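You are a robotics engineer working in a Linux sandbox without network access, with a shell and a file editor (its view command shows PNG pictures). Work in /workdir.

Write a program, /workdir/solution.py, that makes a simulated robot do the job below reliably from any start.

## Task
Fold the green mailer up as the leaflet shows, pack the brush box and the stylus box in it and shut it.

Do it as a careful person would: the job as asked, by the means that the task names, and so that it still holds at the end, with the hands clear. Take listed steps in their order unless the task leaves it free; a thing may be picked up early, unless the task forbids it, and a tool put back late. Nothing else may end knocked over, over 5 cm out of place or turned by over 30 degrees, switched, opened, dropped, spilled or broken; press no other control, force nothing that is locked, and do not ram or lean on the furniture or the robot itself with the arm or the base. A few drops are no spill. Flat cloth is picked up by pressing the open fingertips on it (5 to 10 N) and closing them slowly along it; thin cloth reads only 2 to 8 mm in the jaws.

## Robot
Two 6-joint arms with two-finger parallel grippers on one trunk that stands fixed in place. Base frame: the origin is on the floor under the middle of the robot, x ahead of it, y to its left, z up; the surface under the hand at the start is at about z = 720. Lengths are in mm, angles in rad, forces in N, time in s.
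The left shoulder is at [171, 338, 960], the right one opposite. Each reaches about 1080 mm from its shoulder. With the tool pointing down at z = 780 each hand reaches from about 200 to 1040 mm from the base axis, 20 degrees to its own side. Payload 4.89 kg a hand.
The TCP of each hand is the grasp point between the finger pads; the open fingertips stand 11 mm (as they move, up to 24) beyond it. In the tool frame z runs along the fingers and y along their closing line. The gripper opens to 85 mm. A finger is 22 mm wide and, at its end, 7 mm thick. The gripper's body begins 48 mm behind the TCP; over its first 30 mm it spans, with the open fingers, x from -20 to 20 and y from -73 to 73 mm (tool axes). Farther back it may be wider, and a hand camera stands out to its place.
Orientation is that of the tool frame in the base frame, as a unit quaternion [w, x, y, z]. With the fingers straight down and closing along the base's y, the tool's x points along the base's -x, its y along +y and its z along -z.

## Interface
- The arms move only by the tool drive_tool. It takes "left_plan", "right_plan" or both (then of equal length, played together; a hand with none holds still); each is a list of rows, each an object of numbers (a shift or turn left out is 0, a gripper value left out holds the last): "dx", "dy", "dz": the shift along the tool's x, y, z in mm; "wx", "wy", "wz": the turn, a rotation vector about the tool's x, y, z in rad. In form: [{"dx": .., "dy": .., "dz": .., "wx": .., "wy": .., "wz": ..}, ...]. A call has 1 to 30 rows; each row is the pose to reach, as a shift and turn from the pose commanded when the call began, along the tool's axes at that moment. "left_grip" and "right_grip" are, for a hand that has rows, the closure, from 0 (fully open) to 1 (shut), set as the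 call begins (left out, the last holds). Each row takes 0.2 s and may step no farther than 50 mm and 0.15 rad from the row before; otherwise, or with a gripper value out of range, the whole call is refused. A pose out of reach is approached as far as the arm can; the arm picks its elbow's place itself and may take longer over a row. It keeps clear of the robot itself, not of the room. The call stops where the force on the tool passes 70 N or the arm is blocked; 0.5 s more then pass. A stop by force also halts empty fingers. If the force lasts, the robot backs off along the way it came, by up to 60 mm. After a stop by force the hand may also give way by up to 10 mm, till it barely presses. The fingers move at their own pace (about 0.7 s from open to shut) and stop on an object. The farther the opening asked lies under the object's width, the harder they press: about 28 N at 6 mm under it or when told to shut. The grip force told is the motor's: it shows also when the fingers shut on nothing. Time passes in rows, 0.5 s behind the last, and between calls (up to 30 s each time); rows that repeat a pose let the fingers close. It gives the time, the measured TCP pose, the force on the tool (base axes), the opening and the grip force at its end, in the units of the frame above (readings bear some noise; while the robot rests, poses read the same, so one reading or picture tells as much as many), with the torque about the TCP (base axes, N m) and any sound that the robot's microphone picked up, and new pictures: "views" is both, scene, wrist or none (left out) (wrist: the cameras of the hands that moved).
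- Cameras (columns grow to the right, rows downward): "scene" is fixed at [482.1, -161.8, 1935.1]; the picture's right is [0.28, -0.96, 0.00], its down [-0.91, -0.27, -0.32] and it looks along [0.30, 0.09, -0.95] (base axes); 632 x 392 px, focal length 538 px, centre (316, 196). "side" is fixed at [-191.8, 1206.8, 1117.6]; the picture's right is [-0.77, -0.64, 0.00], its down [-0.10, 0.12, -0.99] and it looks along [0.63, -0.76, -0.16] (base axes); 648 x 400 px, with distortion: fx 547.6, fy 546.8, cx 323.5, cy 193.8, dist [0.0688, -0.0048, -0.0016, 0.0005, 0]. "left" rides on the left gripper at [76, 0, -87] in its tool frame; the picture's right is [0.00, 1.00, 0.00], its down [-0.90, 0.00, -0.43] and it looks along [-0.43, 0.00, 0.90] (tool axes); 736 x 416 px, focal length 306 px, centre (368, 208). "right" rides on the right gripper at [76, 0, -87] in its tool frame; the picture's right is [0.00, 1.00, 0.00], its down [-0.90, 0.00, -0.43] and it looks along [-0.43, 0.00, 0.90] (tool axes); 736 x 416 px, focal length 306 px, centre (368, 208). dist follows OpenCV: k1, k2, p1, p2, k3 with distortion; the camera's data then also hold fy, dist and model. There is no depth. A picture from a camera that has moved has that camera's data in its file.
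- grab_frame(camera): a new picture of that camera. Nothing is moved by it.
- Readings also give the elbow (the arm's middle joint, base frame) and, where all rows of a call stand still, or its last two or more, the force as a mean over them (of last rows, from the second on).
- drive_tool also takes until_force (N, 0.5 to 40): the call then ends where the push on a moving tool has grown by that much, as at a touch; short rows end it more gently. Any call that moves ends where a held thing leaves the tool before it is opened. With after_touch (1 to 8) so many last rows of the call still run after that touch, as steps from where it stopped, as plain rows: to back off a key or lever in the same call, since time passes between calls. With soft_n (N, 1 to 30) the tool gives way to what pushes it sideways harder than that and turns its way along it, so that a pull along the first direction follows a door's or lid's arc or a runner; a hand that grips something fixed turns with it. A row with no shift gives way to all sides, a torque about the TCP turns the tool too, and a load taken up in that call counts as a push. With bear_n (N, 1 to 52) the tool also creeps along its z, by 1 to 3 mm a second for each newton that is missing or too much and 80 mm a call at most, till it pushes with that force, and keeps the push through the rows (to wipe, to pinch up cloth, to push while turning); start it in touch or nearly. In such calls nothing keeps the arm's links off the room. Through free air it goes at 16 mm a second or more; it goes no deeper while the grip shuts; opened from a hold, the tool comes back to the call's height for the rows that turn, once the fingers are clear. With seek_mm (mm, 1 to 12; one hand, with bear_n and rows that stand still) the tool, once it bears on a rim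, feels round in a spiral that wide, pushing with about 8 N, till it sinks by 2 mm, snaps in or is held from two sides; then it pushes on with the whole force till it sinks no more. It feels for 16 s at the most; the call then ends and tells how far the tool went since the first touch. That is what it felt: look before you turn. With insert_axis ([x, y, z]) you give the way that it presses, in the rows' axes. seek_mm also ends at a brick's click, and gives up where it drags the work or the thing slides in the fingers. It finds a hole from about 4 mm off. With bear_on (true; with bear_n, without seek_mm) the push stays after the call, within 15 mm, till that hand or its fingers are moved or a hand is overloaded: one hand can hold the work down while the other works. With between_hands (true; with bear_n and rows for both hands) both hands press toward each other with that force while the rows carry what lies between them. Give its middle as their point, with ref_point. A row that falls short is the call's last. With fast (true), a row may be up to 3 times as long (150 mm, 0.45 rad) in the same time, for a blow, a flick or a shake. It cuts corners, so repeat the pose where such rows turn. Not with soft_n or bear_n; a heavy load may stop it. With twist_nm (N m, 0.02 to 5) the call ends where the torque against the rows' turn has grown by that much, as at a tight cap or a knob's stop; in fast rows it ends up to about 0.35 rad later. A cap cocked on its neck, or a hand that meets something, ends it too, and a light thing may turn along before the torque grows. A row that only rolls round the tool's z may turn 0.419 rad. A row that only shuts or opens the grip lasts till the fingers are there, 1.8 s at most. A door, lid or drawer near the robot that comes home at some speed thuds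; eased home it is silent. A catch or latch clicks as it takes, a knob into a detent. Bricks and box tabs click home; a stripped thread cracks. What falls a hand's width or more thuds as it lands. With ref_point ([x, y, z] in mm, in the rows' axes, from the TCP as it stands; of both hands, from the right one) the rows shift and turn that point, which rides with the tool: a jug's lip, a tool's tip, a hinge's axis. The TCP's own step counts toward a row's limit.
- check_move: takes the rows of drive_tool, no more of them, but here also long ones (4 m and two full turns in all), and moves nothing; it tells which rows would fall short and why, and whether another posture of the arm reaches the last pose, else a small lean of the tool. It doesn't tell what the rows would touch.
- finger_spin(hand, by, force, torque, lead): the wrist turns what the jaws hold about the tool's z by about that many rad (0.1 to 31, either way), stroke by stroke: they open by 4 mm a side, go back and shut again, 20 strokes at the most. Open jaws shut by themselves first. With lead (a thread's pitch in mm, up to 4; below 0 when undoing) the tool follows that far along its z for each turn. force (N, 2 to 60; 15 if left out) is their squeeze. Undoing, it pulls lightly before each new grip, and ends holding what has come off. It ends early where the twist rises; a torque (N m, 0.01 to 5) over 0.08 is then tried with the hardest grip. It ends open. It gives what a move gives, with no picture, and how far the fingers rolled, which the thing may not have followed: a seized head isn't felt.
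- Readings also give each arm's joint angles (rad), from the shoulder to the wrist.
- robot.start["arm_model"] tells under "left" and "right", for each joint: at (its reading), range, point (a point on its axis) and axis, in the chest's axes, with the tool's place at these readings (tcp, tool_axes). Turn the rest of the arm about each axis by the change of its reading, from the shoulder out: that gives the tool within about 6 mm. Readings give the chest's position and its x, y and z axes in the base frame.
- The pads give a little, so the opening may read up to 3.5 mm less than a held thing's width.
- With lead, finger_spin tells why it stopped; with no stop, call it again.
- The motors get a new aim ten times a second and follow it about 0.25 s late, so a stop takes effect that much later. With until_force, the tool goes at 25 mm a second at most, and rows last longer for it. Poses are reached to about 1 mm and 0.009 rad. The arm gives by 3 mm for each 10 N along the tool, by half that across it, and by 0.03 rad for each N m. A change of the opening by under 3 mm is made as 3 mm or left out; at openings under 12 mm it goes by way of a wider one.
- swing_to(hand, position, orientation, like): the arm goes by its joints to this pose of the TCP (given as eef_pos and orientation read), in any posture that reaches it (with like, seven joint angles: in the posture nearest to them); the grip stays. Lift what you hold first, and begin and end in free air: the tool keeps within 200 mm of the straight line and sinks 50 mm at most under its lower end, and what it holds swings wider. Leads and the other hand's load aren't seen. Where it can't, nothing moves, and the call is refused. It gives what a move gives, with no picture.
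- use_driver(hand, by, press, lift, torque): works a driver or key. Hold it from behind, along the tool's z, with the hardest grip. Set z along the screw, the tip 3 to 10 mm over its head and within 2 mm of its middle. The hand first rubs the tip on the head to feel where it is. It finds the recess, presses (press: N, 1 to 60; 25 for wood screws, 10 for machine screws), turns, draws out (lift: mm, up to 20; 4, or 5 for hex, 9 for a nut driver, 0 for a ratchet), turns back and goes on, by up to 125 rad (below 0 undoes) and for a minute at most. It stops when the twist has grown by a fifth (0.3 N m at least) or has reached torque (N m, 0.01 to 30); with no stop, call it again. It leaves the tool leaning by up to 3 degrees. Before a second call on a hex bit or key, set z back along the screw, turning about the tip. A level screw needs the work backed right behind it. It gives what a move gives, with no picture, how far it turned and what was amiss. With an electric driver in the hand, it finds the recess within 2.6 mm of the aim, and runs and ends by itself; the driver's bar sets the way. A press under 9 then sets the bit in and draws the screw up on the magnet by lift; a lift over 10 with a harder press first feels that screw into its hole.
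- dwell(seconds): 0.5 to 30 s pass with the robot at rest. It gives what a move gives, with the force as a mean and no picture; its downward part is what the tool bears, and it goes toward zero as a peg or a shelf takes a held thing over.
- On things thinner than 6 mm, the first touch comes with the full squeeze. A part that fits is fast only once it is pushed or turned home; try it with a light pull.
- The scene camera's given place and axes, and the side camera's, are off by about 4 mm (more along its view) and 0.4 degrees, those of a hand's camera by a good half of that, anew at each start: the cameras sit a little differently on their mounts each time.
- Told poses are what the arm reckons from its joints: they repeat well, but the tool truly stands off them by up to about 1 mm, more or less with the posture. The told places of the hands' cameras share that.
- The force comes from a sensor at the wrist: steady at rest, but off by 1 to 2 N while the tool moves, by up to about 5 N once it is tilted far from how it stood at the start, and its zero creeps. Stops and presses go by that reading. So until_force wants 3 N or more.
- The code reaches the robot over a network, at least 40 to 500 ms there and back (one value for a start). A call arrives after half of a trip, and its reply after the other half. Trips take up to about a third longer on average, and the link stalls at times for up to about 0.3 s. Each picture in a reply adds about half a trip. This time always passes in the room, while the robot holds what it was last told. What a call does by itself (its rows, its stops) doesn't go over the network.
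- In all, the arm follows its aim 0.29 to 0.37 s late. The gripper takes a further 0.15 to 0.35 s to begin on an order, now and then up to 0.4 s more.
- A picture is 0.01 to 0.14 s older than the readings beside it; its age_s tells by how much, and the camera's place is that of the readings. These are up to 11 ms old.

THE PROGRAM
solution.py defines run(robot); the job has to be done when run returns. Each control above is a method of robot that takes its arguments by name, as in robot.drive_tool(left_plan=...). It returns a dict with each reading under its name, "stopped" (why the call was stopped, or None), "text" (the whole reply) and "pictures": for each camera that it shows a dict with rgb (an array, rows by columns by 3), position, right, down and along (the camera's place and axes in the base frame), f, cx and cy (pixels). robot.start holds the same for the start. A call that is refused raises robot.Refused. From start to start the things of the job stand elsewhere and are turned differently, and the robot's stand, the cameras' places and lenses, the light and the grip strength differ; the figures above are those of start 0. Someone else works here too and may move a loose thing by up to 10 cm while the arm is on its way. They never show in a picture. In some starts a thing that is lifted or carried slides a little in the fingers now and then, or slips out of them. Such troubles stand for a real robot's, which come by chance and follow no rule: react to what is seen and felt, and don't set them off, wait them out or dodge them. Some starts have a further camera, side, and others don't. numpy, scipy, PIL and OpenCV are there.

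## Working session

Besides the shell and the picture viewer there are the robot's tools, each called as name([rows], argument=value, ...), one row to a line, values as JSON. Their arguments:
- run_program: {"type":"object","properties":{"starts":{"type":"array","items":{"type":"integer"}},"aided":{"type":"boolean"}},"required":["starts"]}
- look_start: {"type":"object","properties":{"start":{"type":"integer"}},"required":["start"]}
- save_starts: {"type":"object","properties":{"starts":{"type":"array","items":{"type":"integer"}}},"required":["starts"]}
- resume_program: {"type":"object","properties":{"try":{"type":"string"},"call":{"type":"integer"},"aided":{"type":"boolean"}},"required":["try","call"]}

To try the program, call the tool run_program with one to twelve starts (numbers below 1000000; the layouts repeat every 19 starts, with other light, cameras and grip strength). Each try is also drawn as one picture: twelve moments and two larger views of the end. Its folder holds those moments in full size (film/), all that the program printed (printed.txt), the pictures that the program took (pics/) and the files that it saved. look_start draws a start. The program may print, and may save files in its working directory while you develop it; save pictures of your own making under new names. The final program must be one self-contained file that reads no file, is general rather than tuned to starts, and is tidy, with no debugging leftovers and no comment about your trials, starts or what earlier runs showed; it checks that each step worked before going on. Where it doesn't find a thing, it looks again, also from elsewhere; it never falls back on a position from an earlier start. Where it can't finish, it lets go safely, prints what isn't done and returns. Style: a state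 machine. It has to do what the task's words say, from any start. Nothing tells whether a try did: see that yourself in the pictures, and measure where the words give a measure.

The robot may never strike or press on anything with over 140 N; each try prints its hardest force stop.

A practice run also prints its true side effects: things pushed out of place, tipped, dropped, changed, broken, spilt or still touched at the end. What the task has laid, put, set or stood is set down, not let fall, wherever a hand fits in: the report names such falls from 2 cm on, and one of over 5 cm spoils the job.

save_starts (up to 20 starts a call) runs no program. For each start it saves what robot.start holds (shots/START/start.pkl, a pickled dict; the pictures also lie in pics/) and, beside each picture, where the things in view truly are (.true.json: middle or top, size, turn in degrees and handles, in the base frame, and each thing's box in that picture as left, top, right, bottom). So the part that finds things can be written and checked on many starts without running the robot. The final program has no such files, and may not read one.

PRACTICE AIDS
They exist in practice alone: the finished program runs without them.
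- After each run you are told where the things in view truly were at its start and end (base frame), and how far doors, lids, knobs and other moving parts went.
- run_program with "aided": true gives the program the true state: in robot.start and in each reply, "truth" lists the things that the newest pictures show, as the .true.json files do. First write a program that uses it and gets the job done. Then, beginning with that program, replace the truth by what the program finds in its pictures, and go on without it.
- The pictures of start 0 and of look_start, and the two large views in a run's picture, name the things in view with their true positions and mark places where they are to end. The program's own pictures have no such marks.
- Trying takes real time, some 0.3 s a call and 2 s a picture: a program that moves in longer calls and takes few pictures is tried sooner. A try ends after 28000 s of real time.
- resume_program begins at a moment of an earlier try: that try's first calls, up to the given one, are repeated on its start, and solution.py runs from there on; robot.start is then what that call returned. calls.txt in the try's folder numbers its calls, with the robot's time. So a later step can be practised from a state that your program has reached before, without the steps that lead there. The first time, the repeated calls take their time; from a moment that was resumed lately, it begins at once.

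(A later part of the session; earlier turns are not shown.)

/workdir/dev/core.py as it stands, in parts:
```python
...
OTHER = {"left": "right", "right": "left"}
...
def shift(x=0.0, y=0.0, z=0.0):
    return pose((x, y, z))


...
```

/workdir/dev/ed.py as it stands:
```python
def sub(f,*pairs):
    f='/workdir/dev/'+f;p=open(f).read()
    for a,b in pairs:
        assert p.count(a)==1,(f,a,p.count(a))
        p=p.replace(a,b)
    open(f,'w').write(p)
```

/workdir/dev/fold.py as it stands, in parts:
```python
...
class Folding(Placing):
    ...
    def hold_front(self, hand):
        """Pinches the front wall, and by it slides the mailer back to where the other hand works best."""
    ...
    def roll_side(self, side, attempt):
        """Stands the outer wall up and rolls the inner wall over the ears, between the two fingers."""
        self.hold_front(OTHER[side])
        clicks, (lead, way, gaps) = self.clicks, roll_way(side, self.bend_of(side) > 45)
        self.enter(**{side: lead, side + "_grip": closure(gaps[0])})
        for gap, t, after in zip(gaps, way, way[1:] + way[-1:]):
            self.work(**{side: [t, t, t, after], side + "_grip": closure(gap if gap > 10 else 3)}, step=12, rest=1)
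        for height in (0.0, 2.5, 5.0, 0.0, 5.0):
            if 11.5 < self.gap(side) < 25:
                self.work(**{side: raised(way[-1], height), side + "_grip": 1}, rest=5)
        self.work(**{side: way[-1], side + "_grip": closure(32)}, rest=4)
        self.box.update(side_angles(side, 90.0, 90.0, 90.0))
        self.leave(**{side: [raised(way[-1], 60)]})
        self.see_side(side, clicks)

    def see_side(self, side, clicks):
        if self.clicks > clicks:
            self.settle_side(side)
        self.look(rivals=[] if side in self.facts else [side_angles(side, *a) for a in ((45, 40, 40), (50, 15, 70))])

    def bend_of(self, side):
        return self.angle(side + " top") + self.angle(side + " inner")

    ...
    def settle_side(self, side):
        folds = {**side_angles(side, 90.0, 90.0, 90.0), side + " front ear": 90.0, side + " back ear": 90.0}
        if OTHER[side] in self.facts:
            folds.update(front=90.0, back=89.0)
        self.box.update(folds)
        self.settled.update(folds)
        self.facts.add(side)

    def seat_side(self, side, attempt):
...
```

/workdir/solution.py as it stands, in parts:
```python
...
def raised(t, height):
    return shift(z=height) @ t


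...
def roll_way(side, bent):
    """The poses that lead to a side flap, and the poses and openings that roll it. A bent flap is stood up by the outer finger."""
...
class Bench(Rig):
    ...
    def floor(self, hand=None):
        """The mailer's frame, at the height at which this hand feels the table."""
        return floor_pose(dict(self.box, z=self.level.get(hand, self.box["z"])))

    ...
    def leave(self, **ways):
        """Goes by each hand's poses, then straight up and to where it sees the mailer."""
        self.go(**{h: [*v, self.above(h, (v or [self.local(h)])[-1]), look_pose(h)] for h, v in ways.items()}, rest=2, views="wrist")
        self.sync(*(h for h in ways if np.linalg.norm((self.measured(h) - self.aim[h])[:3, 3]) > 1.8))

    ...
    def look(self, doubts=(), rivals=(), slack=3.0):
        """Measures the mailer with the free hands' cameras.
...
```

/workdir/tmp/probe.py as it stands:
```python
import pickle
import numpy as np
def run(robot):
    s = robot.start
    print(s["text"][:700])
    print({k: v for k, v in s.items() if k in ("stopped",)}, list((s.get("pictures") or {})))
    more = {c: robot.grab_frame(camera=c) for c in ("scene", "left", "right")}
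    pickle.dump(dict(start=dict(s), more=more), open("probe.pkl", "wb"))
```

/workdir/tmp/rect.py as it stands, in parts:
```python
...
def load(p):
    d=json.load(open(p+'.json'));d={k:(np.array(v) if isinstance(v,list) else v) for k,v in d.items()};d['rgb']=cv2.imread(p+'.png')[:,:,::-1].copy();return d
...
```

```bash
cd /workdir && cp tmp/probe.py solution.py && sed -i 's/\[:700\]//' solution.py && cat solution.py
```

```text
import pickle
import numpy as np
def run(robot):
    s = robot.start
    print(s["text"])
    print({k: v for k, v in s.items() if k in ("stopped",)}, list((s.get("pictures") or {})))
    more = {c: robot.grab_frame(camera=c) for c in ("scene", "left", "right")}
    pickle.dump(dict(start=dict(s), more=more), open("probe.pkl", "wb"))
```

resume_program(try="078_start75", call=205)

```text
start 75: the program ran to its end; ended at 647 s after 3 calls; force stops 0; side effects: post box front is still touched; picture: runs/079_start75/film.png
truly, at the start (base frame, mm): green mailer middle [835.0, -142.0, 721.0], turned 79.0 degrees; brush box middle [913.0, -414.0, 729.0], turned -40.0 degrees; green mailer inside top [831.0, -141.0, 723.0], turned 79.0 degrees; stylus box middle [867.0, 187.0, 729.0], turned -86.0 degrees; green mailer left lid wing middle [659.0, -207.0, 721.0], turned to 0.0 degrees (shut 90.0, open 0.0); green mailer right lid wing middle [698.0, -14.0, 721.0], turned to 0.0 degrees (shut 90.0, open 0.0); green mailer tuck flap middle [605.0, -96.0, 721.0], turned to -0.0 degrees (shut 90.0, open 0.0); green mailer left back ear middle [736.0, -232.0, 721.0], turned to 0.0 degrees (shut 90.0, open 0.0); green mailer lid middle [678.0, -111.0, 721.0], turned to -0.0 degrees (shut 90.0, open 0.0); green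 mailer right back ear middle [779.0, -21.0, 721.0], turned to 0.0 degrees (shut 90.0, open 0.0); green mailer left inner wall middle [799.0, -320.0, 721.0], turned to -0.0 degrees (shut 90.0, open 0.0); green mailer left wall top middle [805.0, -289.0, 721.0], turned to -0.0 degrees (shut 90.0, open 0.0); green mailer left outer wall middle [812.0, -257.0, 721.0], turned to -0.0 degrees (shut 90.0, open 0.0); green mailer back wall middle [756.0, -126.0, 721.0], turned to -0.0 degrees (shut 90.0, open 0.0)
truly, at the end (base frame, mm): green mailer middle [679.0, -26.0, 722.0], turned -58.0 degrees; brush box middle [913.0, -414.0, 729.0], turned -40.0 degrees; green mailer inside top [682.0, -24.0, 723.0], turned -58.0 degrees; stylus box middle [636.0, 331.0, 729.0], turned -86.0 degrees; green mailer front wall middle [636.0, -54.0, 750.0], turned to 90.0 degrees (shut 90.0, open 0.0); green mailer left front ear middle [609.0, 30.0, 749.0], turned to 89.4 degrees (shut 90.0, open 0.0); green mailer left wall top middle [634.0, 46.0, 779.0], turned to 93.7 degrees (shut 90.0, open 0.0); green mailer left inner wall middle [636.0, 43.0, 751.0], turned to 85.6 degrees (shut 90.0, open 0.0); green mailer left outer wall middle [632.0, 49.0, 751.0], turned to 89.5 degrees (shut 90.0, open 0.0); green mailer left back ear middle [658.0, 62.0, 749.0], turned to 89.4 degrees (shut 90.0, open 0.0); green mailer back wall middle [723.0, 2.0, 751.0], turned to 89.1 degrees (shut 90.0, open 0.0); green mailer right front ear middle [700.0, -114.0, 749.0], turned to 89.5 degrees (shut 90.0, open 0.0); green mailer lid middle [731.0, 7.0, 829.0], turned to -9.5 degrees (shut 90.0, open 0.0); green mailer right inner wall middle [723.0, -95.0, 752.0], turned to 98.8 degrees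 (shut 90.0, open 0.0); green mailer left lid wing middle [678.0, 90.0, 829.0], turned to 0.1 degrees (shut 90.0, open 0.0); green mailer right wall top middle [725.0, -98.0, 780.0], turned to 80.3 degrees (shut 90.0, open 0.0)
truly, parts that move: green mailer left lid wing turns from 90 (shut) to 0 (open) degrees: 0 at the start, -1 to 3.7 on the way, 0.1 at the end; green mailer right lid wing turns from 90 (shut) to 0 (open) degrees: 0 at the start, 0 to 0 on the way, 0 at the end; green mailer tuck flap turns from 90 (shut) to 0 (open) degrees: -0 at the start, -0 to -0 on the way, -0 at the end; green mailer left back ear turns from 90 (shut) to 0 (open) degrees: 0 at the start, -22.3 to 150.6 on the way, 89.4 at the end; green mailer lid turns from 90 (shut) to 0 (open) degrees: -0 at the start, -26.8 to 34.4 on the way, -9.5 at the end; green mailer right back ear turns from 90 (shut) to 0 (open) degrees: 0 at the start, -22.3 to 151 on the way, 89.4 at the end; green mailer left inner wall turns from 90 (shut) to 0 (open) degrees: -0 at the start, -0 to 109 on the way, 85.6 at the end; green mailer left wall top turns from 90 (shut) to 0 (open) degrees: -0 at the start, -0 to 96.3 on the way, 93.7 at the end
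time_s: 645.7
left_eef_pos: [612.0, -17.9, 772.9]
left_orientation: [0.191, 0.47, 0.855, -0.105]
left_wrist_force: [0.7, 1.3, 3.0]
left_mean force: [0.72, 1.07, 3.34]
left_moment: [-0.38, -0.32, 0.1]
left_finger_gap: 2.9
left_grip_force: 16.9
left_joint angles: [0.393, 0.717, 0.0, 1.826, 2.911, 1.323, -0.567]
left_elbow: [315.0, 306.9, 1279.8]
right_eef_pos: [701.5, -174.9, 1033.8]
right_orientation: [-0.074, 0.741, -0.662, -0.084]
right_wrist_force: [0.7, -0.9, 0.2]
right_mean force: [0.97, -0.7, -0.03]
right_moment: [0.12, 0.14, 0.01]
right_finger_gap: 32.4
right_grip_force: 0.0
right_joint angles: [0.089, 0.431, 0.0, 1.333, 1.758, 1.347, -1.595]
right_elbow: [235.9, -396.9, 1346.1]
left joints allow a turn about the tool's z of: [2.443, -3.491]
chest position: [-0.0, 0.2, 960.0]
chest axes: [[1.0, 0.0, 0.0001], [0.0, 1.0, 0.0], [-0.0001, 0.0, 1.0]]
heard: click
{'stopped': None} []
```

```bash
cd /workdir && python3 - <<'E'
import pickle
p=pickle.load(open('runs/079_start75/probe.pkl','rb'))
for c,r in p['more'].items(): print(c, [k for k in r], repr(r['text'][:200]))
E
cd dev && grep -n "clicks\|in self.facts\|in job.facts" *.py | grep -v "^old"; cat mk.sh; cat log.py | head -60
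```

```text
scene ['stopped', 'text', 'taken', 'pictures'] 'taken'
left ['stopped', 'text', 'taken', 'pictures'] 'taken'
right ['stopped', 'text', 'taken', 'pictures'] 'taken'
_res.py:1:RESUMES = [{'n': 207, 'state': 'pack the brush box', 'attempts': {'find the mailer': 1, 'find the boxes': 1, 'place the blank': 2, 'calibrate the cameras': 1, 'lift the lid': 1, 'lift the back wall': 1, 'lift the front wall': 1, 'fold the front wall': 1, 'fold the back wall': 1, 'fold the right back ear': 1, 'fold the right front ear': 1, 'fold the left back ear': 1, 'fold the left front ear': 1, 'straighten the back wall': 1, 'clear the wings of the side flaps': 1, 'lift the left side': 1, 'roll the left side': 1, 'seat the left side': 1, 'lift the right side': 1, 'roll the right side': 1, 'lean the lid back': 1}, 'job': {'box': ('DICT', [('x', 678.270936487599), ('y', -22.87975037845964), ('z', 719.9631861078223), ('yaw', -57.95980157660144), (('left', 0), -0.6425368855169403), (('left', 1), -1.426868597957521), (('left', 2), -0.4844411869567391), (('left', 3), 0.08607859364667234), (('left', 4), 0.09120646931211168), (('left', 5), 0.11013812482505798), (('right', 0), -0.22369604494220147), (('right', 1), -0.8438064561446343), (('right', 2), 0.7467293872643516), (('right', 3), -0.07051598249514339), (('right', 4), -0.25182258292632104), (('right', 5), 0.09870307248314962), ('back', 89.0), ('lid', -32.12455434801839), ('tuck', 2.1944357102084555), ('front', 90.0), ('left front ear', 90.0), ('right front ear', 90.0), ('left back ear', 90.0), ('right back ear', 90.0), ('left outer', 90.0), ('left top', 90.0), ('left inner', 90.0), ('right outer', 90.0), ('right top', 90.0), ('right inner', 90.0)]), 'level': ('DICT', [('left', 720.3016113883364), ('right', 719.6247608273081)]), 'facts': ('SET',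 ['right', 'calibrated', 'found', 'left']), 'settled': ('SET', ['right inner', 'left top', 'left outer', 'right back ear', 'right outer', 'front', 'back', 'left front ear', 'left inner', 'right top', 'right front ear', 'left back ear']), 'held': None, 'aim': ('DICT', [('left', ('ARR', [[-0.8262245797669154, 0.5300639325900405, 0.19074897419426665, 546.0196093017935], [0.5164784283380742, 0.8479576801746541, -0.11923844050578519, 60.04882203301958], [-0.22495105434386536, -8.099312786781605e-18, -0.9743700647852351, 1033.6849228546243], [0.0, 0.0, 0.0, 1.0]])), ('right', ('ARR', [[0.09352720410913694, -0.995382553552495, -0.021592456433707784, 692.7277601438727], [-0.9698709631910375, -0.09598735376763831, 0.22391235489712283, -177.21343220937186], [-0.2249510543438653, -5.018573960642339e-17, -0.974370064785235, 1033.008072293596], [0.0, 0.0, 0.0, 1.0]]))]), 'items': ('DICT', [(('ITEM', 'brush box'), ('ARR', [1011.8201951940567, -202.33416447809978, 451.18525871636825])), (('ITEM', 'stylus box'), ('ARR', [941.6987792626061, 319.40915096241827, 420.977283542035]))]), 'work_place': ('ARR', [688.1978589561193, -24.0]), 'lane': 21.08761530492619, 'clicks': 2, 'carried': None, 'room': 0.0}, 'start': 67}]
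core.py:71:        self.clicks = 0
core.py:93:        self.clicks += any(line.startswith("heard") and "click" in line for line in reply["text"].splitlines())
dry.py:34:    s.work(**{h:t});s.clicks+=STATE[0].startswith('seat')
fold.py:104:        place = self.work_place if hand == "right" and "left" not in self.facts else WORK_PLACE
fold.py:141:        clicks, (lead, way, gaps) = self.clicks, roll_way(side, self.bend_of(side) > 45)
fold.py:151:        self.see_side(side, clicks)
fold.py:153:    def see_side(self, side, clicks):
fold.py:154:        if self.clicks > clicks:
fold.py:156:        self.look(rivals=[] if side in self.facts else [side_angles(side, *a) for a in ((45, 40, 40), (50, 15, 70))])
fold.py:166:        if OTHER[side] in self.facts:
fold.py:173:        """Presses on the wall's top till the tab clicks into the floor."""
fold.py:175:        clicks, top = self.clicks, shift(SIDES[side] * (0, -2.5, 2.5, 0)[attempt % 4]) @ wall_top(side)
fold.py:179:        self.see_side(side, clicks)
log.py:79:KEEP = "box level facts settled held aim items work_place lane clicks carried room".split()
machine.py:11:        return lambda: fact in job.facts
pack.py:105:        spots = [s for s in PARKING[item] if "calibrated" in self.facts or not self.in_the_way(item, np.array([*s, self.items[item][2]]))]
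pack.py:130:        return None if place is None or item not in self.facts else self.in_frame(place)
pack.py:177:            if item in self.facts:
pack.py:224:        if "found" in self.facts:
#!/bin/sh
cd /workdir/dev; cat core.py model.py see.py arm.py hand.py paths.py job.py blank.py fold.py pack.py machine.py "$@" > ../solution.py; python3 -m py_compile ../solution.py


# ================================================================ development wrapper
import pickle as _pk, base64 as _b64, traceback as _tb, time as _time
np.set_printoptions(precision=1, suppress=True, linewidth=200)
RESUME, STOP_AT, HOOK = None, None, None
TNAME = {"front": "front wall", "back": "back wall", "lid": "lid", "tuck": "tuck flap"}
SHORT = {"front": "F", "back": "B"}
for _s in HANDS:
    TNAME.update({_s + " front ear": _s + " front ear", _s + " back ear": _s + " back ear", _s + " outer": _s + " outer wall", _s + " top": _s + " wall top", _s + " inner": _s + " inner wall", _s + " wing": _s + " lid wing"})
    SHORT.update({_s + " " + n: _s[0] + k for n, k in (("front ear", "fe"), ("back ear", "be"), ("outer", "o"), ("top", "t"), ("inner", "i"), ("wing", "w"))})
def truth_of(r):
    t = r.get("truth") or []
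    if isinstance(t, dict): t = t.get("things", [])
    return {x["name"]: x for x in t}
def true_state(T, old):
    st = {}
    for n, t in TNAME.items():
        if "green mailer " + t in T: st[n] = T["green mailer " + t]["now"]
    if "green mailer" in T:
        m = T["green mailer"]; A = [(0, 0)]; B = [m["centre"][:2]]; P = panel_poses({**old, **st})
        for n, t in TNAME.items():
            if n in st and " ear" not in n and "wing" not in n:
                A.append(apply(P[n], (*PANELS[n][1], MID))[:2]); B.append(T["green mailer " + t]["pivot"][:2])
        A, B = np.array(A, float), np.array(B, float); a, b = A - A.mean(0), B - B.mean(0)
        yaw = math.degrees(math.atan2((a[:, 0] * b[:, 1] - a[:, 1] * b[:, 0]).sum(), (a * b).sum())) if len(A) > 3 else m["yaw"]
        c = B.mean(0) - turn(UP, yaw)[:2, :2] @ A.mean(0)
        st.update(x=c[0], y=c[1], yaw=yaw, tilt=m.get("tilt", 0))
    return st
def _out(*a):
    with open("trace.txt", "a") as f: print(*a, file=f)
class Spy:
    def __init__(s, robot, n=0):
        s._r = robot; s.start = robot.start; s.Refused = robot.Refused; s.n = n; s.job = None; s.T = truth_of(robot.start); s.t = robot.start.get("time_s", 0); s.fmax = 0
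    def __getattr__(s, name):
        def call(**k):
            where = "<".join("%s:%d" % (f.name, f.lineno) for f in _tb.extract_stack()[::-1] if f.name not in ("call", "move", "go", "work", "travel", "run", "<module>", "dwell", "_look") and "solution" in f.filename)[:60]
            try: r = getattr(s._r, name)(**k)
            except s.Refused as e:
                _out("REFUSED", name, e); s.n += 1; raise
            s.n += 1; s.t = r.get("time_s", s.t)
            if name != "grab_frame": s.T = {}
            s.T.update(truth_of(r))
            line = "%d t%.1f %s" % (s.n, s.t, where)
            if name != "grab_frame" and s.job:
                for h in HANDS:
                    Mi = np.linalg.inv(s.job.floor(h)); w, x, y, z = r[h + "_orientation"]; g = r[h + "_finger_gap"]
                    T = pose(r[h + "_eef_pos"], Rotation.from_quat([x, y, z, w]).as_matrix()); F = Mi[:3, :3] @ r[h + "_wrist_force"]; s.fmax = max(s.fmax, np.linalg.norm(F))
                    if h + "_plan" in k or np.linalg.norm(F) > 4: line += " %s%s p%s f%s g%.1f" % (h[0].upper(), len(k.get(h + "_plan", ())), tip_of(Mi @ T, min(g, 85)), F, g)
                if r["stopped"]: line += " STOP " + str(r["stopped"])[:110]
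                for l in r["text"].split("\n"):
                    if any(w in l for w in ("reach", "sound", "click", "thud", "heard", "short")): line += " | " + l[:120]
            _out(line)
            return r
        return call
_look0, _views0 = Bench.look, Bench.views
def _views(g, *cameras):
    g.seen = _views0(g, *cameras); g.allseen = getattr(g, "allseen", []) + g.seen
    return g.seen
def tell(g, tag="look"):
```

```bash
cd /workdir/dev && python3 - <<'E'
exec(open('ed.py').read())
sub('fold.py',
('''        clicks, (lead, way, gaps) = self.clicks, roll_way(side, self.bend_of(side) > 45)
''','''        self.clicked = False
        lead, way, gaps = roll_way(side, self.bend_of(side) > 45)
'''),
('''        self.leave(**{side: [raised(way[-1], 60)]})
        self.see_side(side, clicks)

    def see_side(self, side, clicks):
        if self.clicks > clicks:
            self.settle_side(side)
        self.look(rivals=[] if side in self.facts else''','''        self.leave(**{side: [raised(way[-1], 60)]})
        self.see_side(side)

    def see_side(self, side):
        """The tab may click into the floor at any moment from the rolling on; till then the wall can spring open."""
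        if self.clicked:
            self.settle_side(side)
        self.look(rivals=[] if self.clicked else'''),
('''        self.settled.update(folds)
        self.facts.add(side)
''','''        self.settled.update(folds)
'''),
('''        """Presses on the wall's top till the tab clicks into the floor."""
        self.hold_front(OTHER[side])
        clicks, top = self.clicks, shift(''','''        """Presses on the wall's top till the tab is home in the floor."""
        self.hold_front(OTHER[side])
        top = shift('''),
('''        self.see_side(side, clicks)
''','''        self.see_side(side)
        if self.clicked:
            self.facts.add(side)
'''))
sub('core.py',('self.clicks = 0','self.clicked = False'),('self.clicks += any','self.clicked |= any'))
sub('dry.py',("s.clicks+=STATE","s.clicked|=STATE"))
sub('log.py',("lane clicks carried","lane clicked carried"))
E
./mk.sh && python3 dry.py 0 q | tail -8; ./mk.sh; diff ../solution.py ../tmp/final_v2.py
```

```text
lift the lid call 24 right: forearm end at 832
lift the lid call 28 right: forearm end at 832
lift the lid call 31 right: forearm end at 832
fold the front wall call 50: arms (20, 3, 3, 13)
fold the front wall call 51: arms (25, 3, 3, 0)
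the mailer is folded, packed and shut
dry 0 227 calls 760 s
71c71
<         self.clicked = False
---
>         self.clicks = 0
93c93
<         self.clicked |= any(line.startswith("heard") and "click" in line for line in reply["text"].splitlines())
---
>         self.clicks += any(line.startswith("heard") and "click" in line for line in reply["text"].splitlines())
1318,1319c1318
<         self.clicked = False
<         lead, way, gaps = roll_way(side, self.bend_of(side) > 45)
---
>         clicks, (lead, way, gaps) = self.clicks, roll_way(side, self.bend_of(side) > 45)
1329c1328
<         self.see_side(side)
---
>         self.see_side(side, clicks)
1331,1333c1330,1331
<     def see_side(self, side):
<         """The tab may click into the floor at any moment from the rolling on; till then the wall can spring open."""
<         if self.clicked:
---
>     def see_side(self, side, clicks):
>         if self.clicks > clicks:
1335c1333
<         self.look(rivals=[] if self.clicked else [side_angles(side, *a) for a in ((45, 40, 40), (50, 15, 70))])
---
>         self.look(rivals=[] if side in self.facts else [side_angles(side, *a) for a in ((45, 40, 40), (50, 15, 70))])
1348a1347
>         self.facts.add(side)
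1351c1350
<         """Presses on the wall's top till the tab is home in the floor."""
---
>         """Presses on the wall's top till the tab clicks into the floor."""
1353c1352
<         top = shift(SIDES[side] * (0, -2.5, 2.5, 0)[attempt % 4]) @ wall_top(side)
---
>         clicks, top = self.clicks, shift(SIDES[side] * (0, -2.5, 2.5, 0)[attempt % 4]) @ wall_top(side)
1357,1359c1356
<         self.see_side(side)
<         if self.clicked:
<             self.facts.add(side)
---
>         self.see_side(side, clicks)
```

```bash
cd /workdir/dev && cat pack.py
```

```text
# ---------------------------------------------------------------- packing

PARKING = {BRUSH: ((670, -400), (650, -480), (770, -450)), STYLUS: ((635, 330), (635, 410), (720, 360))}
GRIP_DEPTH, CARTON_GRIP = 13.0, 8.0
SEAT_Y = {BRUSH: 12.0, STYLUS: -12.0}


def item_pose(item, y, lean, height):
    """The tool pose that has an item in the mailer, its lowest edge at that height over the floor."""
    axes = stance(0 if item.across else -90, lean, -90)
    middle = (0, y, CARD + height + (item.size[2] * abs(axes[2, 2]) + item.size[1] * abs(axes[1, 2])) / 2)
    return tip_at(middle + axes[:, 2] * (GRIP_DEPTH - item.size[2] / 2), axes, item.size[item.across])


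class Job(Folding):
    """All the steps."""

    def grasp_pose(self, item):
        """The fingers on two sides of an item, with the camera toward the robot."""
        hand, (x, y, yaw), width = item.hand, self.items[item], item.size[item.across]
        shoulder = bearing(self.arms[hand].points[0] - (x, y, 0))
        camera = wrap(2 * (yaw + 90 * (1 - item.across) - shoulder)) / 2 + shoulder
        height = self.level.get(hand, TABLE) + item.size[2] - GRIP_DEPTH

        def build(lean, toward):
            axes = stance(camera, lean, toward)
            return standing(x, y, height - min(sag(axes, width), 3.0), axes, width)
        return self.within_reach(hand, build, camera if abs(wrap(camera - shoulder)) < 55 else None)

    def holds_item(self, item):
        """Whether the fingers, asked to close beyond an item's width, are still kept apart by it."""
        return self.gap(item.hand) > item.size[item.across] - (6 if self.squeeze(item.hand) > 2.5 else 1.5)

    def find_again(self, item):
        self.items.pop(item, None)
        for attempt in range(4):
            self.find_items(attempt, [item])
            if item in self.items:
                return
        raise Trouble("the %s is nowhere to be seen" % item.name)

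    def approach(self, item):
        """Brings the open fingers close over an item, looking at it on the way; tells whether it has stayed where it was."""
        hand = item.hand
        for distance in (105, 38):
            near = self.grasp_pose(item) @ shift(z=-distance)
            way = [near]
            if np.linalg.norm((near - self.aim[hand])[:2, 3]) > 120:
                way = [self.lifted(hand, 245), self.nearer(hand, near @ shift(z=-145)), near]
            self.travel(**{hand: way, hand + "_grip": closure(item.size[item.across] + 20)}, rest=2, views="wrist")
            place = self.spot(self.views(hand)[0], item)
            if place is None:
                self.move(**{hand: [self.lifted(hand, 100), self.lifted(hand, 245)]})
                self.find_again(item)
                return False
            off, self.items[item] = place - self.items[item], place
            if np.linalg.norm(off[:2]) > 0.3 * distance or abs(wrap(2 * off[2])) > 25:
                return False
        return True

    def take(self, item):
        """Picks an item up from the table; gives the pose in which it was gripped."""
        hand = item.hand
        if item not in self.items:
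            self.find_again(item)
        if not any(self.approach(item) for _ in range(4)):
            raise Trouble("the %s does not stay in sight" % item.name)
        t = self.grasp_pose(item)
        self.move(**{hand: t @ shift(z=-30)})
        if self.move(**{hand: t}, step=5, until_force=7):
            raise Trouble("a finger met something beside the " + item.name)
        for under in (4, 7.5, 11):
            self.move(**{hand: t, hand + "_grip": closure(item.size[item.across] - under)}, rest=5)
            if self.squeeze(hand) > CARTON_GRIP:
                break
        self.carried = item
        self.carry(item, [t @ shift(z=-15), t @ shift(z=-40)], step=12)
        return t

    def carry(self, item, way, step=30.0):
        """Moves an item through free air, and makes sure that it is still in the fingers."""
        way = [self.aim[item.hand], *way]
        stopped = self.move(**{item.hand: [t for a, b in zip(way, way[1:]) for t in passage(item.hand, a, b)]}, step=step, rest=1)
        if stopped:
            self.dwell(1.5)
        if not self.holds_item(item):
            self.carried = None
            self.items.pop(item, None)
            raise Trouble("the %s is not in the fingers" % item.name)
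        if stopped:
            raise Trouble(stopped)

    def set_down(self, item, t, margin=8.0):
        """Lowers an item to a pose, or till it touches, and opens the fingers."""
        hand = item.hand
        self.move(**{hand: t}, step=5, until_force=7, rest=1)
        self.move(**{hand: self.aim[hand], hand + "_grip": closure(item.size[item.across] + margin)}, rest=5)
        self.carried = None
        self.items.pop(item, None)

    def park(self, item):
        """Moves an item to a free place near the robot."""
        spots = [s for s in PARKING[item] if "calibrated" in self.facts or not self.in_the_way(item, np.array([*s, self.items[item][2]]))]
        t = self.take(item)
        place = np.array([*(spots or PARKING[item])[0], self.items[item][2]])
        t = shift(*(place - self.items[item])[:2]) @ t
        self.carry(item, [raised(t, 35)])
        self.set_down(item, raised(t, -1), 16.0)
        self.move(**{item.hand: t @ shift(z=-105)}, rest=2, views="wrist")
        if (seen := self.spot(self.views(item.hand)[0], item)) is None:
            raise Trouble("the %s does not lie where it was put" % item.name)
        self.items[item] = seen

    def obstacles(self):
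        return [item for item, place in self.items.items() if self.in_the_way(item, place)]

    def clear_the_way(self, attempt):
        self.park(self.obstacles()[0])

    def peek(self, item):
        """Looks into the mailer, and notes whether an item is in it; gives its place there if it lies flat and free."""
        hand = item.hand
        self.go(**{hand: peek_pose(hand)}, rest=2, views="wrist")
        view = self.views(hand)[0]
        if 0.3 < share_inside(corrected(view, self.box), item, self.floor()) < 2.2:
            self.facts.add(item)
        place = self.spot(view, item, CARD)
        return None if place is None or item not in self.facts else self.in_frame(place)

    def in_frame(self, place):
        return (*apply(np.linalg.inv(self.floor()), (*place[:2], 0))[:2], place[2] - self.box["yaw"])

    def drag(self, hand, x, y, height, way, lean=0.0):
        """Slides an item that the fingers cannot get round, by pressing on its top."""
        outward = 90 - 90 * SIDES[hand]
        top = standing(x, y, height, stance(outward, lean, outward))
        self.enter(**{hand: [raised(top, 45)], hand + "_grip": 1}, rest=1)
        if self.work(**{hand: raised(top, -4)}, step=3, until_force=4):
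            t = pressed(self.local(hand), 6)
            self.work(**{hand: [t, shift(*way) @ t]}, step=8, rest=1)
        self.leave(**{hand: []})
        self.look()

    def check_inside(self, item):
        """Looks whether an item is in the mailer, and keeps it off the walls along which the wings and the tuck come down."""
        for _ in range(3):
            x, y, _ = self.peek(item) or (0.0, SEAT_Y[item], 0.0)
            self.leave(**{item.hand: []})
            self.look()
            end, short = abs(x) + item.size[0] / 2, SEAT_Y[item] - y
            if end < 68 and short < 10:
                return
            hand = "right" if x > 0 else "left"
            way = (SIDES[hand] * min(0.0, 56 - end), max(0.0, short))
            self.hold_front(OTHER[hand])
            self.drag(hand, SIDES[hand] * min(end - 12, 46), np.clip(y, -28, 20), CARD + item.size[2], way, 10.0)
            self.release()
            self.stand_back(OTHER[item.hand])

    def free_of_mailer(self, item):
        """Finds an item on the table, and draws it away if it lies too near the mailer to be gripped."""
        self.find_again(item)
        x, y, _ = self.in_frame(self.items[item])
        away = np.array([x, y]) - np.clip((x, y), (-SIDE_X, -WALL_Y), (SIDE_X, WALL_Y))
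        if 10 < (distance := np.linalg.norm(away)) < 85:
            self.drag(item.hand, x, y, item.size[2], (110 - distance) * unit(away))
            self.find_again(item)

    def pack(self, item, attempt):
        self.release()
        hand, s = item.hand, SIDES[item.hand]
        if attempt:
            self.stand_back(OTHER[hand])
            self.check_inside(item)
            if item in self.facts:
                return
        self.free_of_mailer(item)
        if self.grasp_pose(item)[2, 2] > -0.99:
            self.park(item)
        self.take(item)
        self.go(**{OTHER[hand]: look_pose(OTHER[hand])}, rest=2, views="wrist")
        self.box = self.measure(self.views(OTHER[hand]), self.box, {}, 10.0)[0]
        self.stand_back(OTHER[hand])
        t = item_pose(item, SEAT_Y[item], 10, 6) if item is BRUSH else item_pose(item, min(self.room, 13) - 25, 0, 1)
        over = t @ shift(z=-78)
        round_lid = shift(225 * s, np.clip(tip_of(self.local(hand))[1], 0, 160)) @ over
        self.carry(item, self.floor(hand) @ np.array([shift(z=-40) @ round_lid, shift(170 * s, 0, -15) @ over, shift(150 * s) @ over, over]))
        self.carry(item, [self.floor(hand) @ t @ shift(z=-20)], step=12)
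        self.set_down(item, self.floor(hand) @ t, 6.0)
        self.work(**{hand: [t @ shift(z=-25), t @ shift(z=-110)]}, step=20)
        self.check_inside(item)

    def make_room(self, attempt):
        """Pushes the brush box to the back wall, so that the stylus box and the tuck fit in front of it."""
        self.stand_back("left")
        x, y, _ = self.peek(BRUSH) or (0.0, SEAT_Y[BRUSH], 0.0)
        start = standing(x, max(y - 38, -31.0), CARD + 5, stance(0, np.interp(y, (7, 13), (-13, -5)), -90))
        self.go(right=raised(start, 120), right_grip=1)
        self.work(right=raised(start, 37))
        self.work(right=[start, standing(x, 2 + 2 * attempt, CARD + 5, stance(0, 6, -90))], step=5, until_force=10, rest=1)
        end = self.local("right")
        self.work(right=[shift(y=-4) @ end, shift(0, -8, 110) @ end], step=20)
        place = self.peek(BRUSH)
        self.room = place[1] - 18 - 52 * abs(math.sin(math.radians(place[2]))) if place else tip_of(end)[1] + 9
        self.leave(right=[])
        self.look()

    def recover(self):
        """Lets go of everything, draws both hands clear and finds the mailer again."""
        self.sync(*HANDS)
        if self.carried:
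            hand = self.carried.hand
            x, y, z = tip_of(t := self.local(hand))
            if self.settled and math.hypot(x, y) < 190:
                self.work(**{hand: [shift(aside, 0, max(0.0, 90 - z)) @ t for aside in (0, 225 * SIDES[hand] - x)]}, step=15)
            self.set_down(self.carried, raised(self.aim[hand], TABLE - tip_of(self.aim[hand])[2]))
        self.held = None
        pinching = {h + "_grip": closure(self.gap(h) + 25) for h in HANDS if self.gap(h) > 0.6 and self.squeeze(h) > 2.5}
        self.move(**self.aim, **pinching, rest=4)
        self.move(**{h: self.nearer(h, t @ shift(z=-np.clip(TABLE + 245 - tip_of(t)[2], 0, 70))) for h, t in self.aim.items()}, step=15)
        self.move(**{h: self.lifted(h, 245) for h in HANDS})
        if "found" in self.facts:
            self.leave(left=[], right=[])
            upright = {n for n in PANELS if ("front" in n or "back" in n) and self.angle(n) > 70}
            self.look({n: (-40, 120) for n in PANELS if n in self.box and n not in self.settled | upright}, slack=10.0)
```

```bash
cd /workdir && cp solution.py tmp/final_v3.py && md5sum solution.py
```

```text
5fd69e1330f8c9df3437779de34c6b3d  solution.py
```

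run_program(starts=[87,88,89,90,91,92,93,94,95,96,97,98])

```text
start 87: the program ran to its end; ended at 842 s after 267 calls; force stops 0; side effects: none; picture: runs/080_start87/film.png
truly, at the start (base frame, mm): green mailer middle [716.0, 53.0, 721.0], turned -75.0 degrees; brush box middle [855.0, -270.0, 729.0], turned 71.0 degrees; green mailer inside top [720.0, 54.0, 723.0], turned -75.0 degrees; stylus box middle [830.0, 330.0, 729.0], turned -107.0 degrees; green mailer left inner wall middle [670.0, 229.0, 721.0], turned to -0.0 degrees (shut 90.0, open 0.0); green mailer right front ear middle [666.0, -71.0, 721.0], turned to -0.0 degrees (shut 90.0, open 0.0); green mailer left wall top middle [678.0, 198.0, 721.0], turned to -0.0 degrees (shut 90.0, open 0.0); green mailer right inner wall middle [762.0, -122.0, 721.0], turned to -0.0 degrees (shut 90.0, open 0.0); green mailer left outer wall middle [686.0, 167.0, 721.0], turned to -0.0 degrees (shut 90.0, open 0.0); green mailer right wall top middle [754.0, -92.0, 721.0], turned to -0.0 degrees (shut 90.0, open 0.0); green mailer left front ear middle [612.0, 137.0, 721.0], turned to -0.0 degrees (shut 90.0, open 0.0); green mailer right outer wall middle [746.0, -60.0, 721.0], turned to -0.0 degrees (shut 90.0, open 0.0); green mailer left back ear middle [765.0, 177.0, 721.0], turned to 0.0 degrees (shut 90.0, open 0.0); green mailer front wall middle [638.0, 33.0, 721.0], turned to 0.0 degrees (shut 90.0, open 0.0); green mailer right back ear middle [819.0, -31.0, 721.0], turned to 0.0 degrees (shut 90.0, open 0.0); green mailer left lid wing middle [846.0, 189.0, 721.0], turned to 0.0 degrees (shut 90.0, open 0.0)
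truly, at the end (base frame, mm): green mailer middle [683.0, -20.0, 721.0], turned -59.0 degrees; brush box middle [711.0, -5.0, 732.0], turned 121.0 degrees; green mailer inside top [687.0, -18.0, 723.0], turned -59.0 degrees; stylus box middle [673.0, -25.0, 732.0], turned -59.0 degrees; green mailer left wall top middle [639.0, 53.0, 779.0], turned to 94.1 degrees (shut 90.0, open 0.0); green mailer right wall top middle [727.0, -93.0, 779.0], turned to 93.8 degrees (shut 90.0, open 0.0); green mailer left lid wing middle [644.0, 46.0, 758.0], turned to 88.9 degrees (shut 90.0, open 0.0); green mailer right lid wing middle [724.0, -86.0, 758.0], turned to 88.9 degrees (shut 90.0, open 0.0); green mailer left front ear middle [614.0, 37.0, 749.0], turned to 89.4 degrees (shut 90.0, open 0.0); green mailer right front ear middle [702.0, -108.0, 749.0], turned to 89.4 degrees (shut 90.0, open 0.0); green mailer left outer wall middle [638.0, 55.0, 751.0], turned to 89.5 degrees (shut 90.0, open 0.0); green mailer right outer wall middle [729.0, -96.0, 751.0], turned to 89.5 degrees (shut 90.0, open 0.0); green mailer left inner wall middle [641.0, 49.0, 751.0], turned to 85.2 degrees (shut 90.0, open 0.0); green mailer right inner wall middle [726.0, -90.0, 751.0], turned to 85.4 degrees (shut 90.0, open 0.0); green mailer lid middle [684.0, -20.0, 779.0], turned to 89.7 degrees (shut 90.0, open 0.0); green mailer left back ear middle [664.0, 67.0, 749.0], turned to 89.5 degrees (shut 90.0, open 0.0)
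truly, parts that move: green mailer left inner wall turns from 90 (shut) to 0 (open) degrees: -0 at the start, -0 to 106.2 on the way, 85.2 at the end; green mailer right front ear turns from 90 (shut) to 0 (open) degrees: -0 at the start, -45.9 to 156 on the way, 89.4 at the end; green mailer left wall top turns from 90 (shut) to 0 (open) degrees: -0 at the start, -0 to 94.4 on the way, 94.1 at the end; green mailer right inner wall turns from 90 (shut) to 0 (open) degrees: -0 at the start, -0 to 108.4 on the way, 85.4 at the end; green mailer left outer wall turns from 90 (shut) to 0 (open) degrees: -0 at the start, -0 to 90.5 on the way, 89.5 at the end; green mailer right wall top turns from 90 (shut) to 0 (open) degrees: -0 at the start, -0.4 to 98.3 on the way, 93.8 at the end; green mailer left front ear turns from 90 (shut) to 0 (open) degrees: -0 at the start, -45.9 to 156.9 on the way, 89.4 at the end; green mailer right outer wall turns from 90 (shut) to 0 (open) degrees: -0 at the start, -0 to 90.5 on the way, 89.5 at the end
the mailer is folded, packed and shut

start 88: the program ran to its end; ended at 808 s after 277 calls; force stops 0; side effects: none; picture: runs/080_start88/film.png
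truly, at the start (base frame, mm): green mailer middle [788.0, -26.0, 721.0], turned -25.0 degrees; brush box middle [920.0, -356.0, 729.0], turned 96.0 degrees; green mailer inside top [790.0, -23.0, 723.0], turned -25.0 degrees; stylus box middle [930.0, 267.0, 729.0], turned -86.0 degrees; green mailer left inner wall middle [624.0, 50.0, 721.0], turned to -0.0 degrees (shut 90.0, open 0.0); green mailer left lid wing middle [766.0, 160.0, 721.0], turned to 0.0 degrees (shut 90.0, open 0.0); green mailer left back ear middle [724.0, 91.0, 721.0], turned to 0.0 degrees (shut 90.0, open 0.0); green mailer left wall top middle [652.0, 37.0, 721.0], turned to -0.0 degrees (shut 90.0, open 0.0); green mailer left outer wall middle [681.0, 23.0, 721.0], turned to -0.0 degrees (shut 90.0, open 0.0); sandwich press switch middle [770.0, -759.0, 928.0], turned to -7.0 degrees (shut -7.0, open 7.0); green mailer lid middle [855.0, 118.0, 721.0], turned to -0.0 degrees (shut 90.0, open 0.0); green mailer left front ear middle [657.0, -53.0, 721.0], turned to -0.0 degrees (shut 90.0, open 0.0); green mailer back wall middle [822.0, 47.0, 721.0], turned to -0.0 degrees (shut 90.0, open 0.0); green mailer tuck flap middle [887.0, 187.0, 721.0], turned to -0.0 degrees (shut 90.0, open 0.0)
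truly, at the end (base frame, mm): green mailer middle [685.0, -21.0, 721.0], turned -59.0 degrees; brush box middle [713.0, -6.0, 732.0], turned -59.0 degrees; green mailer inside top [689.0, -18.0, 723.0], turned -59.0 degrees; stylus box middle [675.0, -26.0, 732.0], turned -59.0 degrees; green mailer left wall top middle [642.0, 53.0, 779.0], turned to 94.1 degrees (shut 90.0, open 0.0); green mailer right wall top middle [729.0, -94.0, 779.0], turned to 94.7 degrees (shut 90.0, open 0.0); green mailer left lid wing middle [646.0, 46.0, 758.0], turned to 88.8 degrees (shut 90.0, open 0.0); green mailer right lid wing middle [725.0, -87.0, 758.0], turned to 88.8 degrees (shut 90.0, open 0.0); green mailer left front ear middle [617.0, 37.0, 749.0], turned to 89.4 degrees (shut 90.0, open 0.0); green mailer right front ear middle [704.0, -109.0, 749.0], turned to 89.4 degrees (shut 90.0, open 0.0); green mailer left outer wall middle [640.0, 55.0, 751.0], turned to 89.5 degrees (shut 90.0, open 0.0); green mailer right outer wall middle [731.0, -97.0, 751.0], turned to 89.5 degrees (shut 90.0, open 0.0); green mailer left inner wall middle [644.0, 49.0, 751.0], turned to 85.2 degrees (shut 90.0, open 0.0); green mailer right inner wall middle [727.0, -90.0, 751.0], turned to 84.6 degrees (shut 90.0, open 0.0); green mailer lid middle [686.0, -20.0, 779.0], turned to 89.6 degrees (shut 90.0, open 0.0); green mailer right back ear middle [753.0, -79.0, 749.0], turned to 89.5 degrees (shut 90.0, open 0.0)
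truly, parts that move: green mailer left inner wall turns from 90 (shut) to 0 (open) degrees: -0 at the start, -0 to 107.7 on the way, 85.2 at the end; green mailer left lid wing turns from 90 (shut) to 0 (open) degrees: 0 at the start, -0.8 to 91.1 on the way, 88.8 at the end; green mailer left back ear turns from 90 (shut) to 0 (open) degrees: 0 at the start, -21.6 to 151.6 on the way, 89.5 at the end; green mailer left wall top turns from 90 (shut) to 0 (open) degrees: -0 at the start, -0 to 96.4 on the way, 94.1 at the end; green mailer left outer wall turns from 90 (shut) to 0 (open) degrees: -0 at the start, -0 to 90.6 on the way, 89.5 at the end; sandwich press switch turns from -7 (shut) to 7 (open) degrees: -7 at the start, -7 to -7 on the way, -7 at the end; green mailer lid turns from 90 (shut) to 0 (open) degrees: -0 at the start, -56.4 to 89.6 on the way, 89.6 at the end; green mailer left front ear turns from 90 (shut) to 0 (open) degrees: -0 at the start, -46.1 to 157.6 on the way, 89.4 at the end
the mailer is folded, packed and shut

start 89: the program ran to its end; ended at 929 s after 281 calls; force stops 0; side effects: none; picture: runs/080_start89/film.png
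truly, at the start (base frame, mm): green mailer middle [816.0, 12.0, 721.0], turned 54.0 degrees; brush box middle [867.0, -259.0, 729.0], turned -18.0 degrees; green mailer inside top [813.0, 15.0, 723.0], turned 54.0 degrees; stylus box middle [857.0, 323.0, 729.0], turned -98.0 degrees; green mailer right lid wing middle [745.0, 186.0, 721.0], turned to 0.0 degrees (shut 90.0, open 0.0); green mailer tuck flap middle [627.0, 151.0, 721.0], turned to -0.0 degrees (shut 90.0, open 0.0); green mailer lid middle [688.0, 107.0, 721.0], turned to -0.0 degrees (shut 90.0, open 0.0); green mailer right back ear middle [816.0, 146.0, 721.0], turned to 0.0 degrees (shut 90.0, open 0.0); green mailer back wall middle [751.0, 60.0, 721.0], turned to -0.0 degrees (shut 90.0, open 0.0); green mailer left lid wing middle [629.0, 28.0, 721.0], turned to 0.0 degrees (shut 90.0, open 0.0); green mailer right outer wall middle [886.0, 107.0, 721.0], turned to -0.0 degrees (shut 90.0, open 0.0); green mailer right wall top middle [905.0, 133.0, 721.0], turned to -0.0 degrees (shut 90.0, open 0.0); green mailer right inner wall middle [923.0, 158.0, 721.0], turned to -0.0 degrees (shut 90.0, open 0.0); green mailer left back ear middle [689.0, -28.0, 721.0], turned to 0.0 degrees (shut 90.0, open 0.0)
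truly, at the end (base frame, mm): green mailer middle [683.0, -22.0, 721.0], turned -58.0 degrees; brush box middle [709.0, -8.0, 732.0], turned 122.0 degrees; green mailer inside top [687.0, -20.0, 723.0], turned -58.0 degrees; stylus box middle [671.0, -27.0, 732.0], turned -58.0 degrees; green mailer right wall top middle [728.0, -95.0, 779.0], turned to 94.7 degrees (shut 90.0, open 0.0); green mailer left wall top middle [639.0, 50.0, 779.0], turned to 93.3 degrees (shut 90.0, open 0.0); green mailer right lid wing middle [724.0, -88.0, 758.0], turned to 88.9 degrees (shut 90.0, open 0.0); green mailer left lid wing middle [643.0, 44.0, 758.0], turned to 88.9 degrees (shut 90.0, open 0.0); green mailer right front ear middle [703.0, -110.0, 749.0], turned to 89.4 degrees (shut 90.0, open 0.0); green mailer left front ear middle [614.0, 35.0, 749.0], turned to 89.4 degrees (shut 90.0, open 0.0); green mailer right outer wall middle [730.0, -98.0, 751.0], turned to 89.5 degrees (shut 90.0, open 0.0); green mailer left outer wall middle [637.0, 53.0, 751.0], turned to 89.5 degrees (shut 90.0, open 0.0); green mailer right inner wall middle [726.0, -92.0, 751.0], turned to 84.6 degrees (shut 90.0, open 0.0); green mailer left inner wall middle [641.0, 47.0, 751.0], turned to 86.0 degrees (shut 90.0, open 0.0); green mailer lid middle [684.0, -22.0, 779.0], turned to 89.8 degrees (shut 90.0, open 0.0); green mailer right back ear middle [752.0, -80.0, 749.0], turned to 89.5 degrees (shut 90.0, open 0.0)
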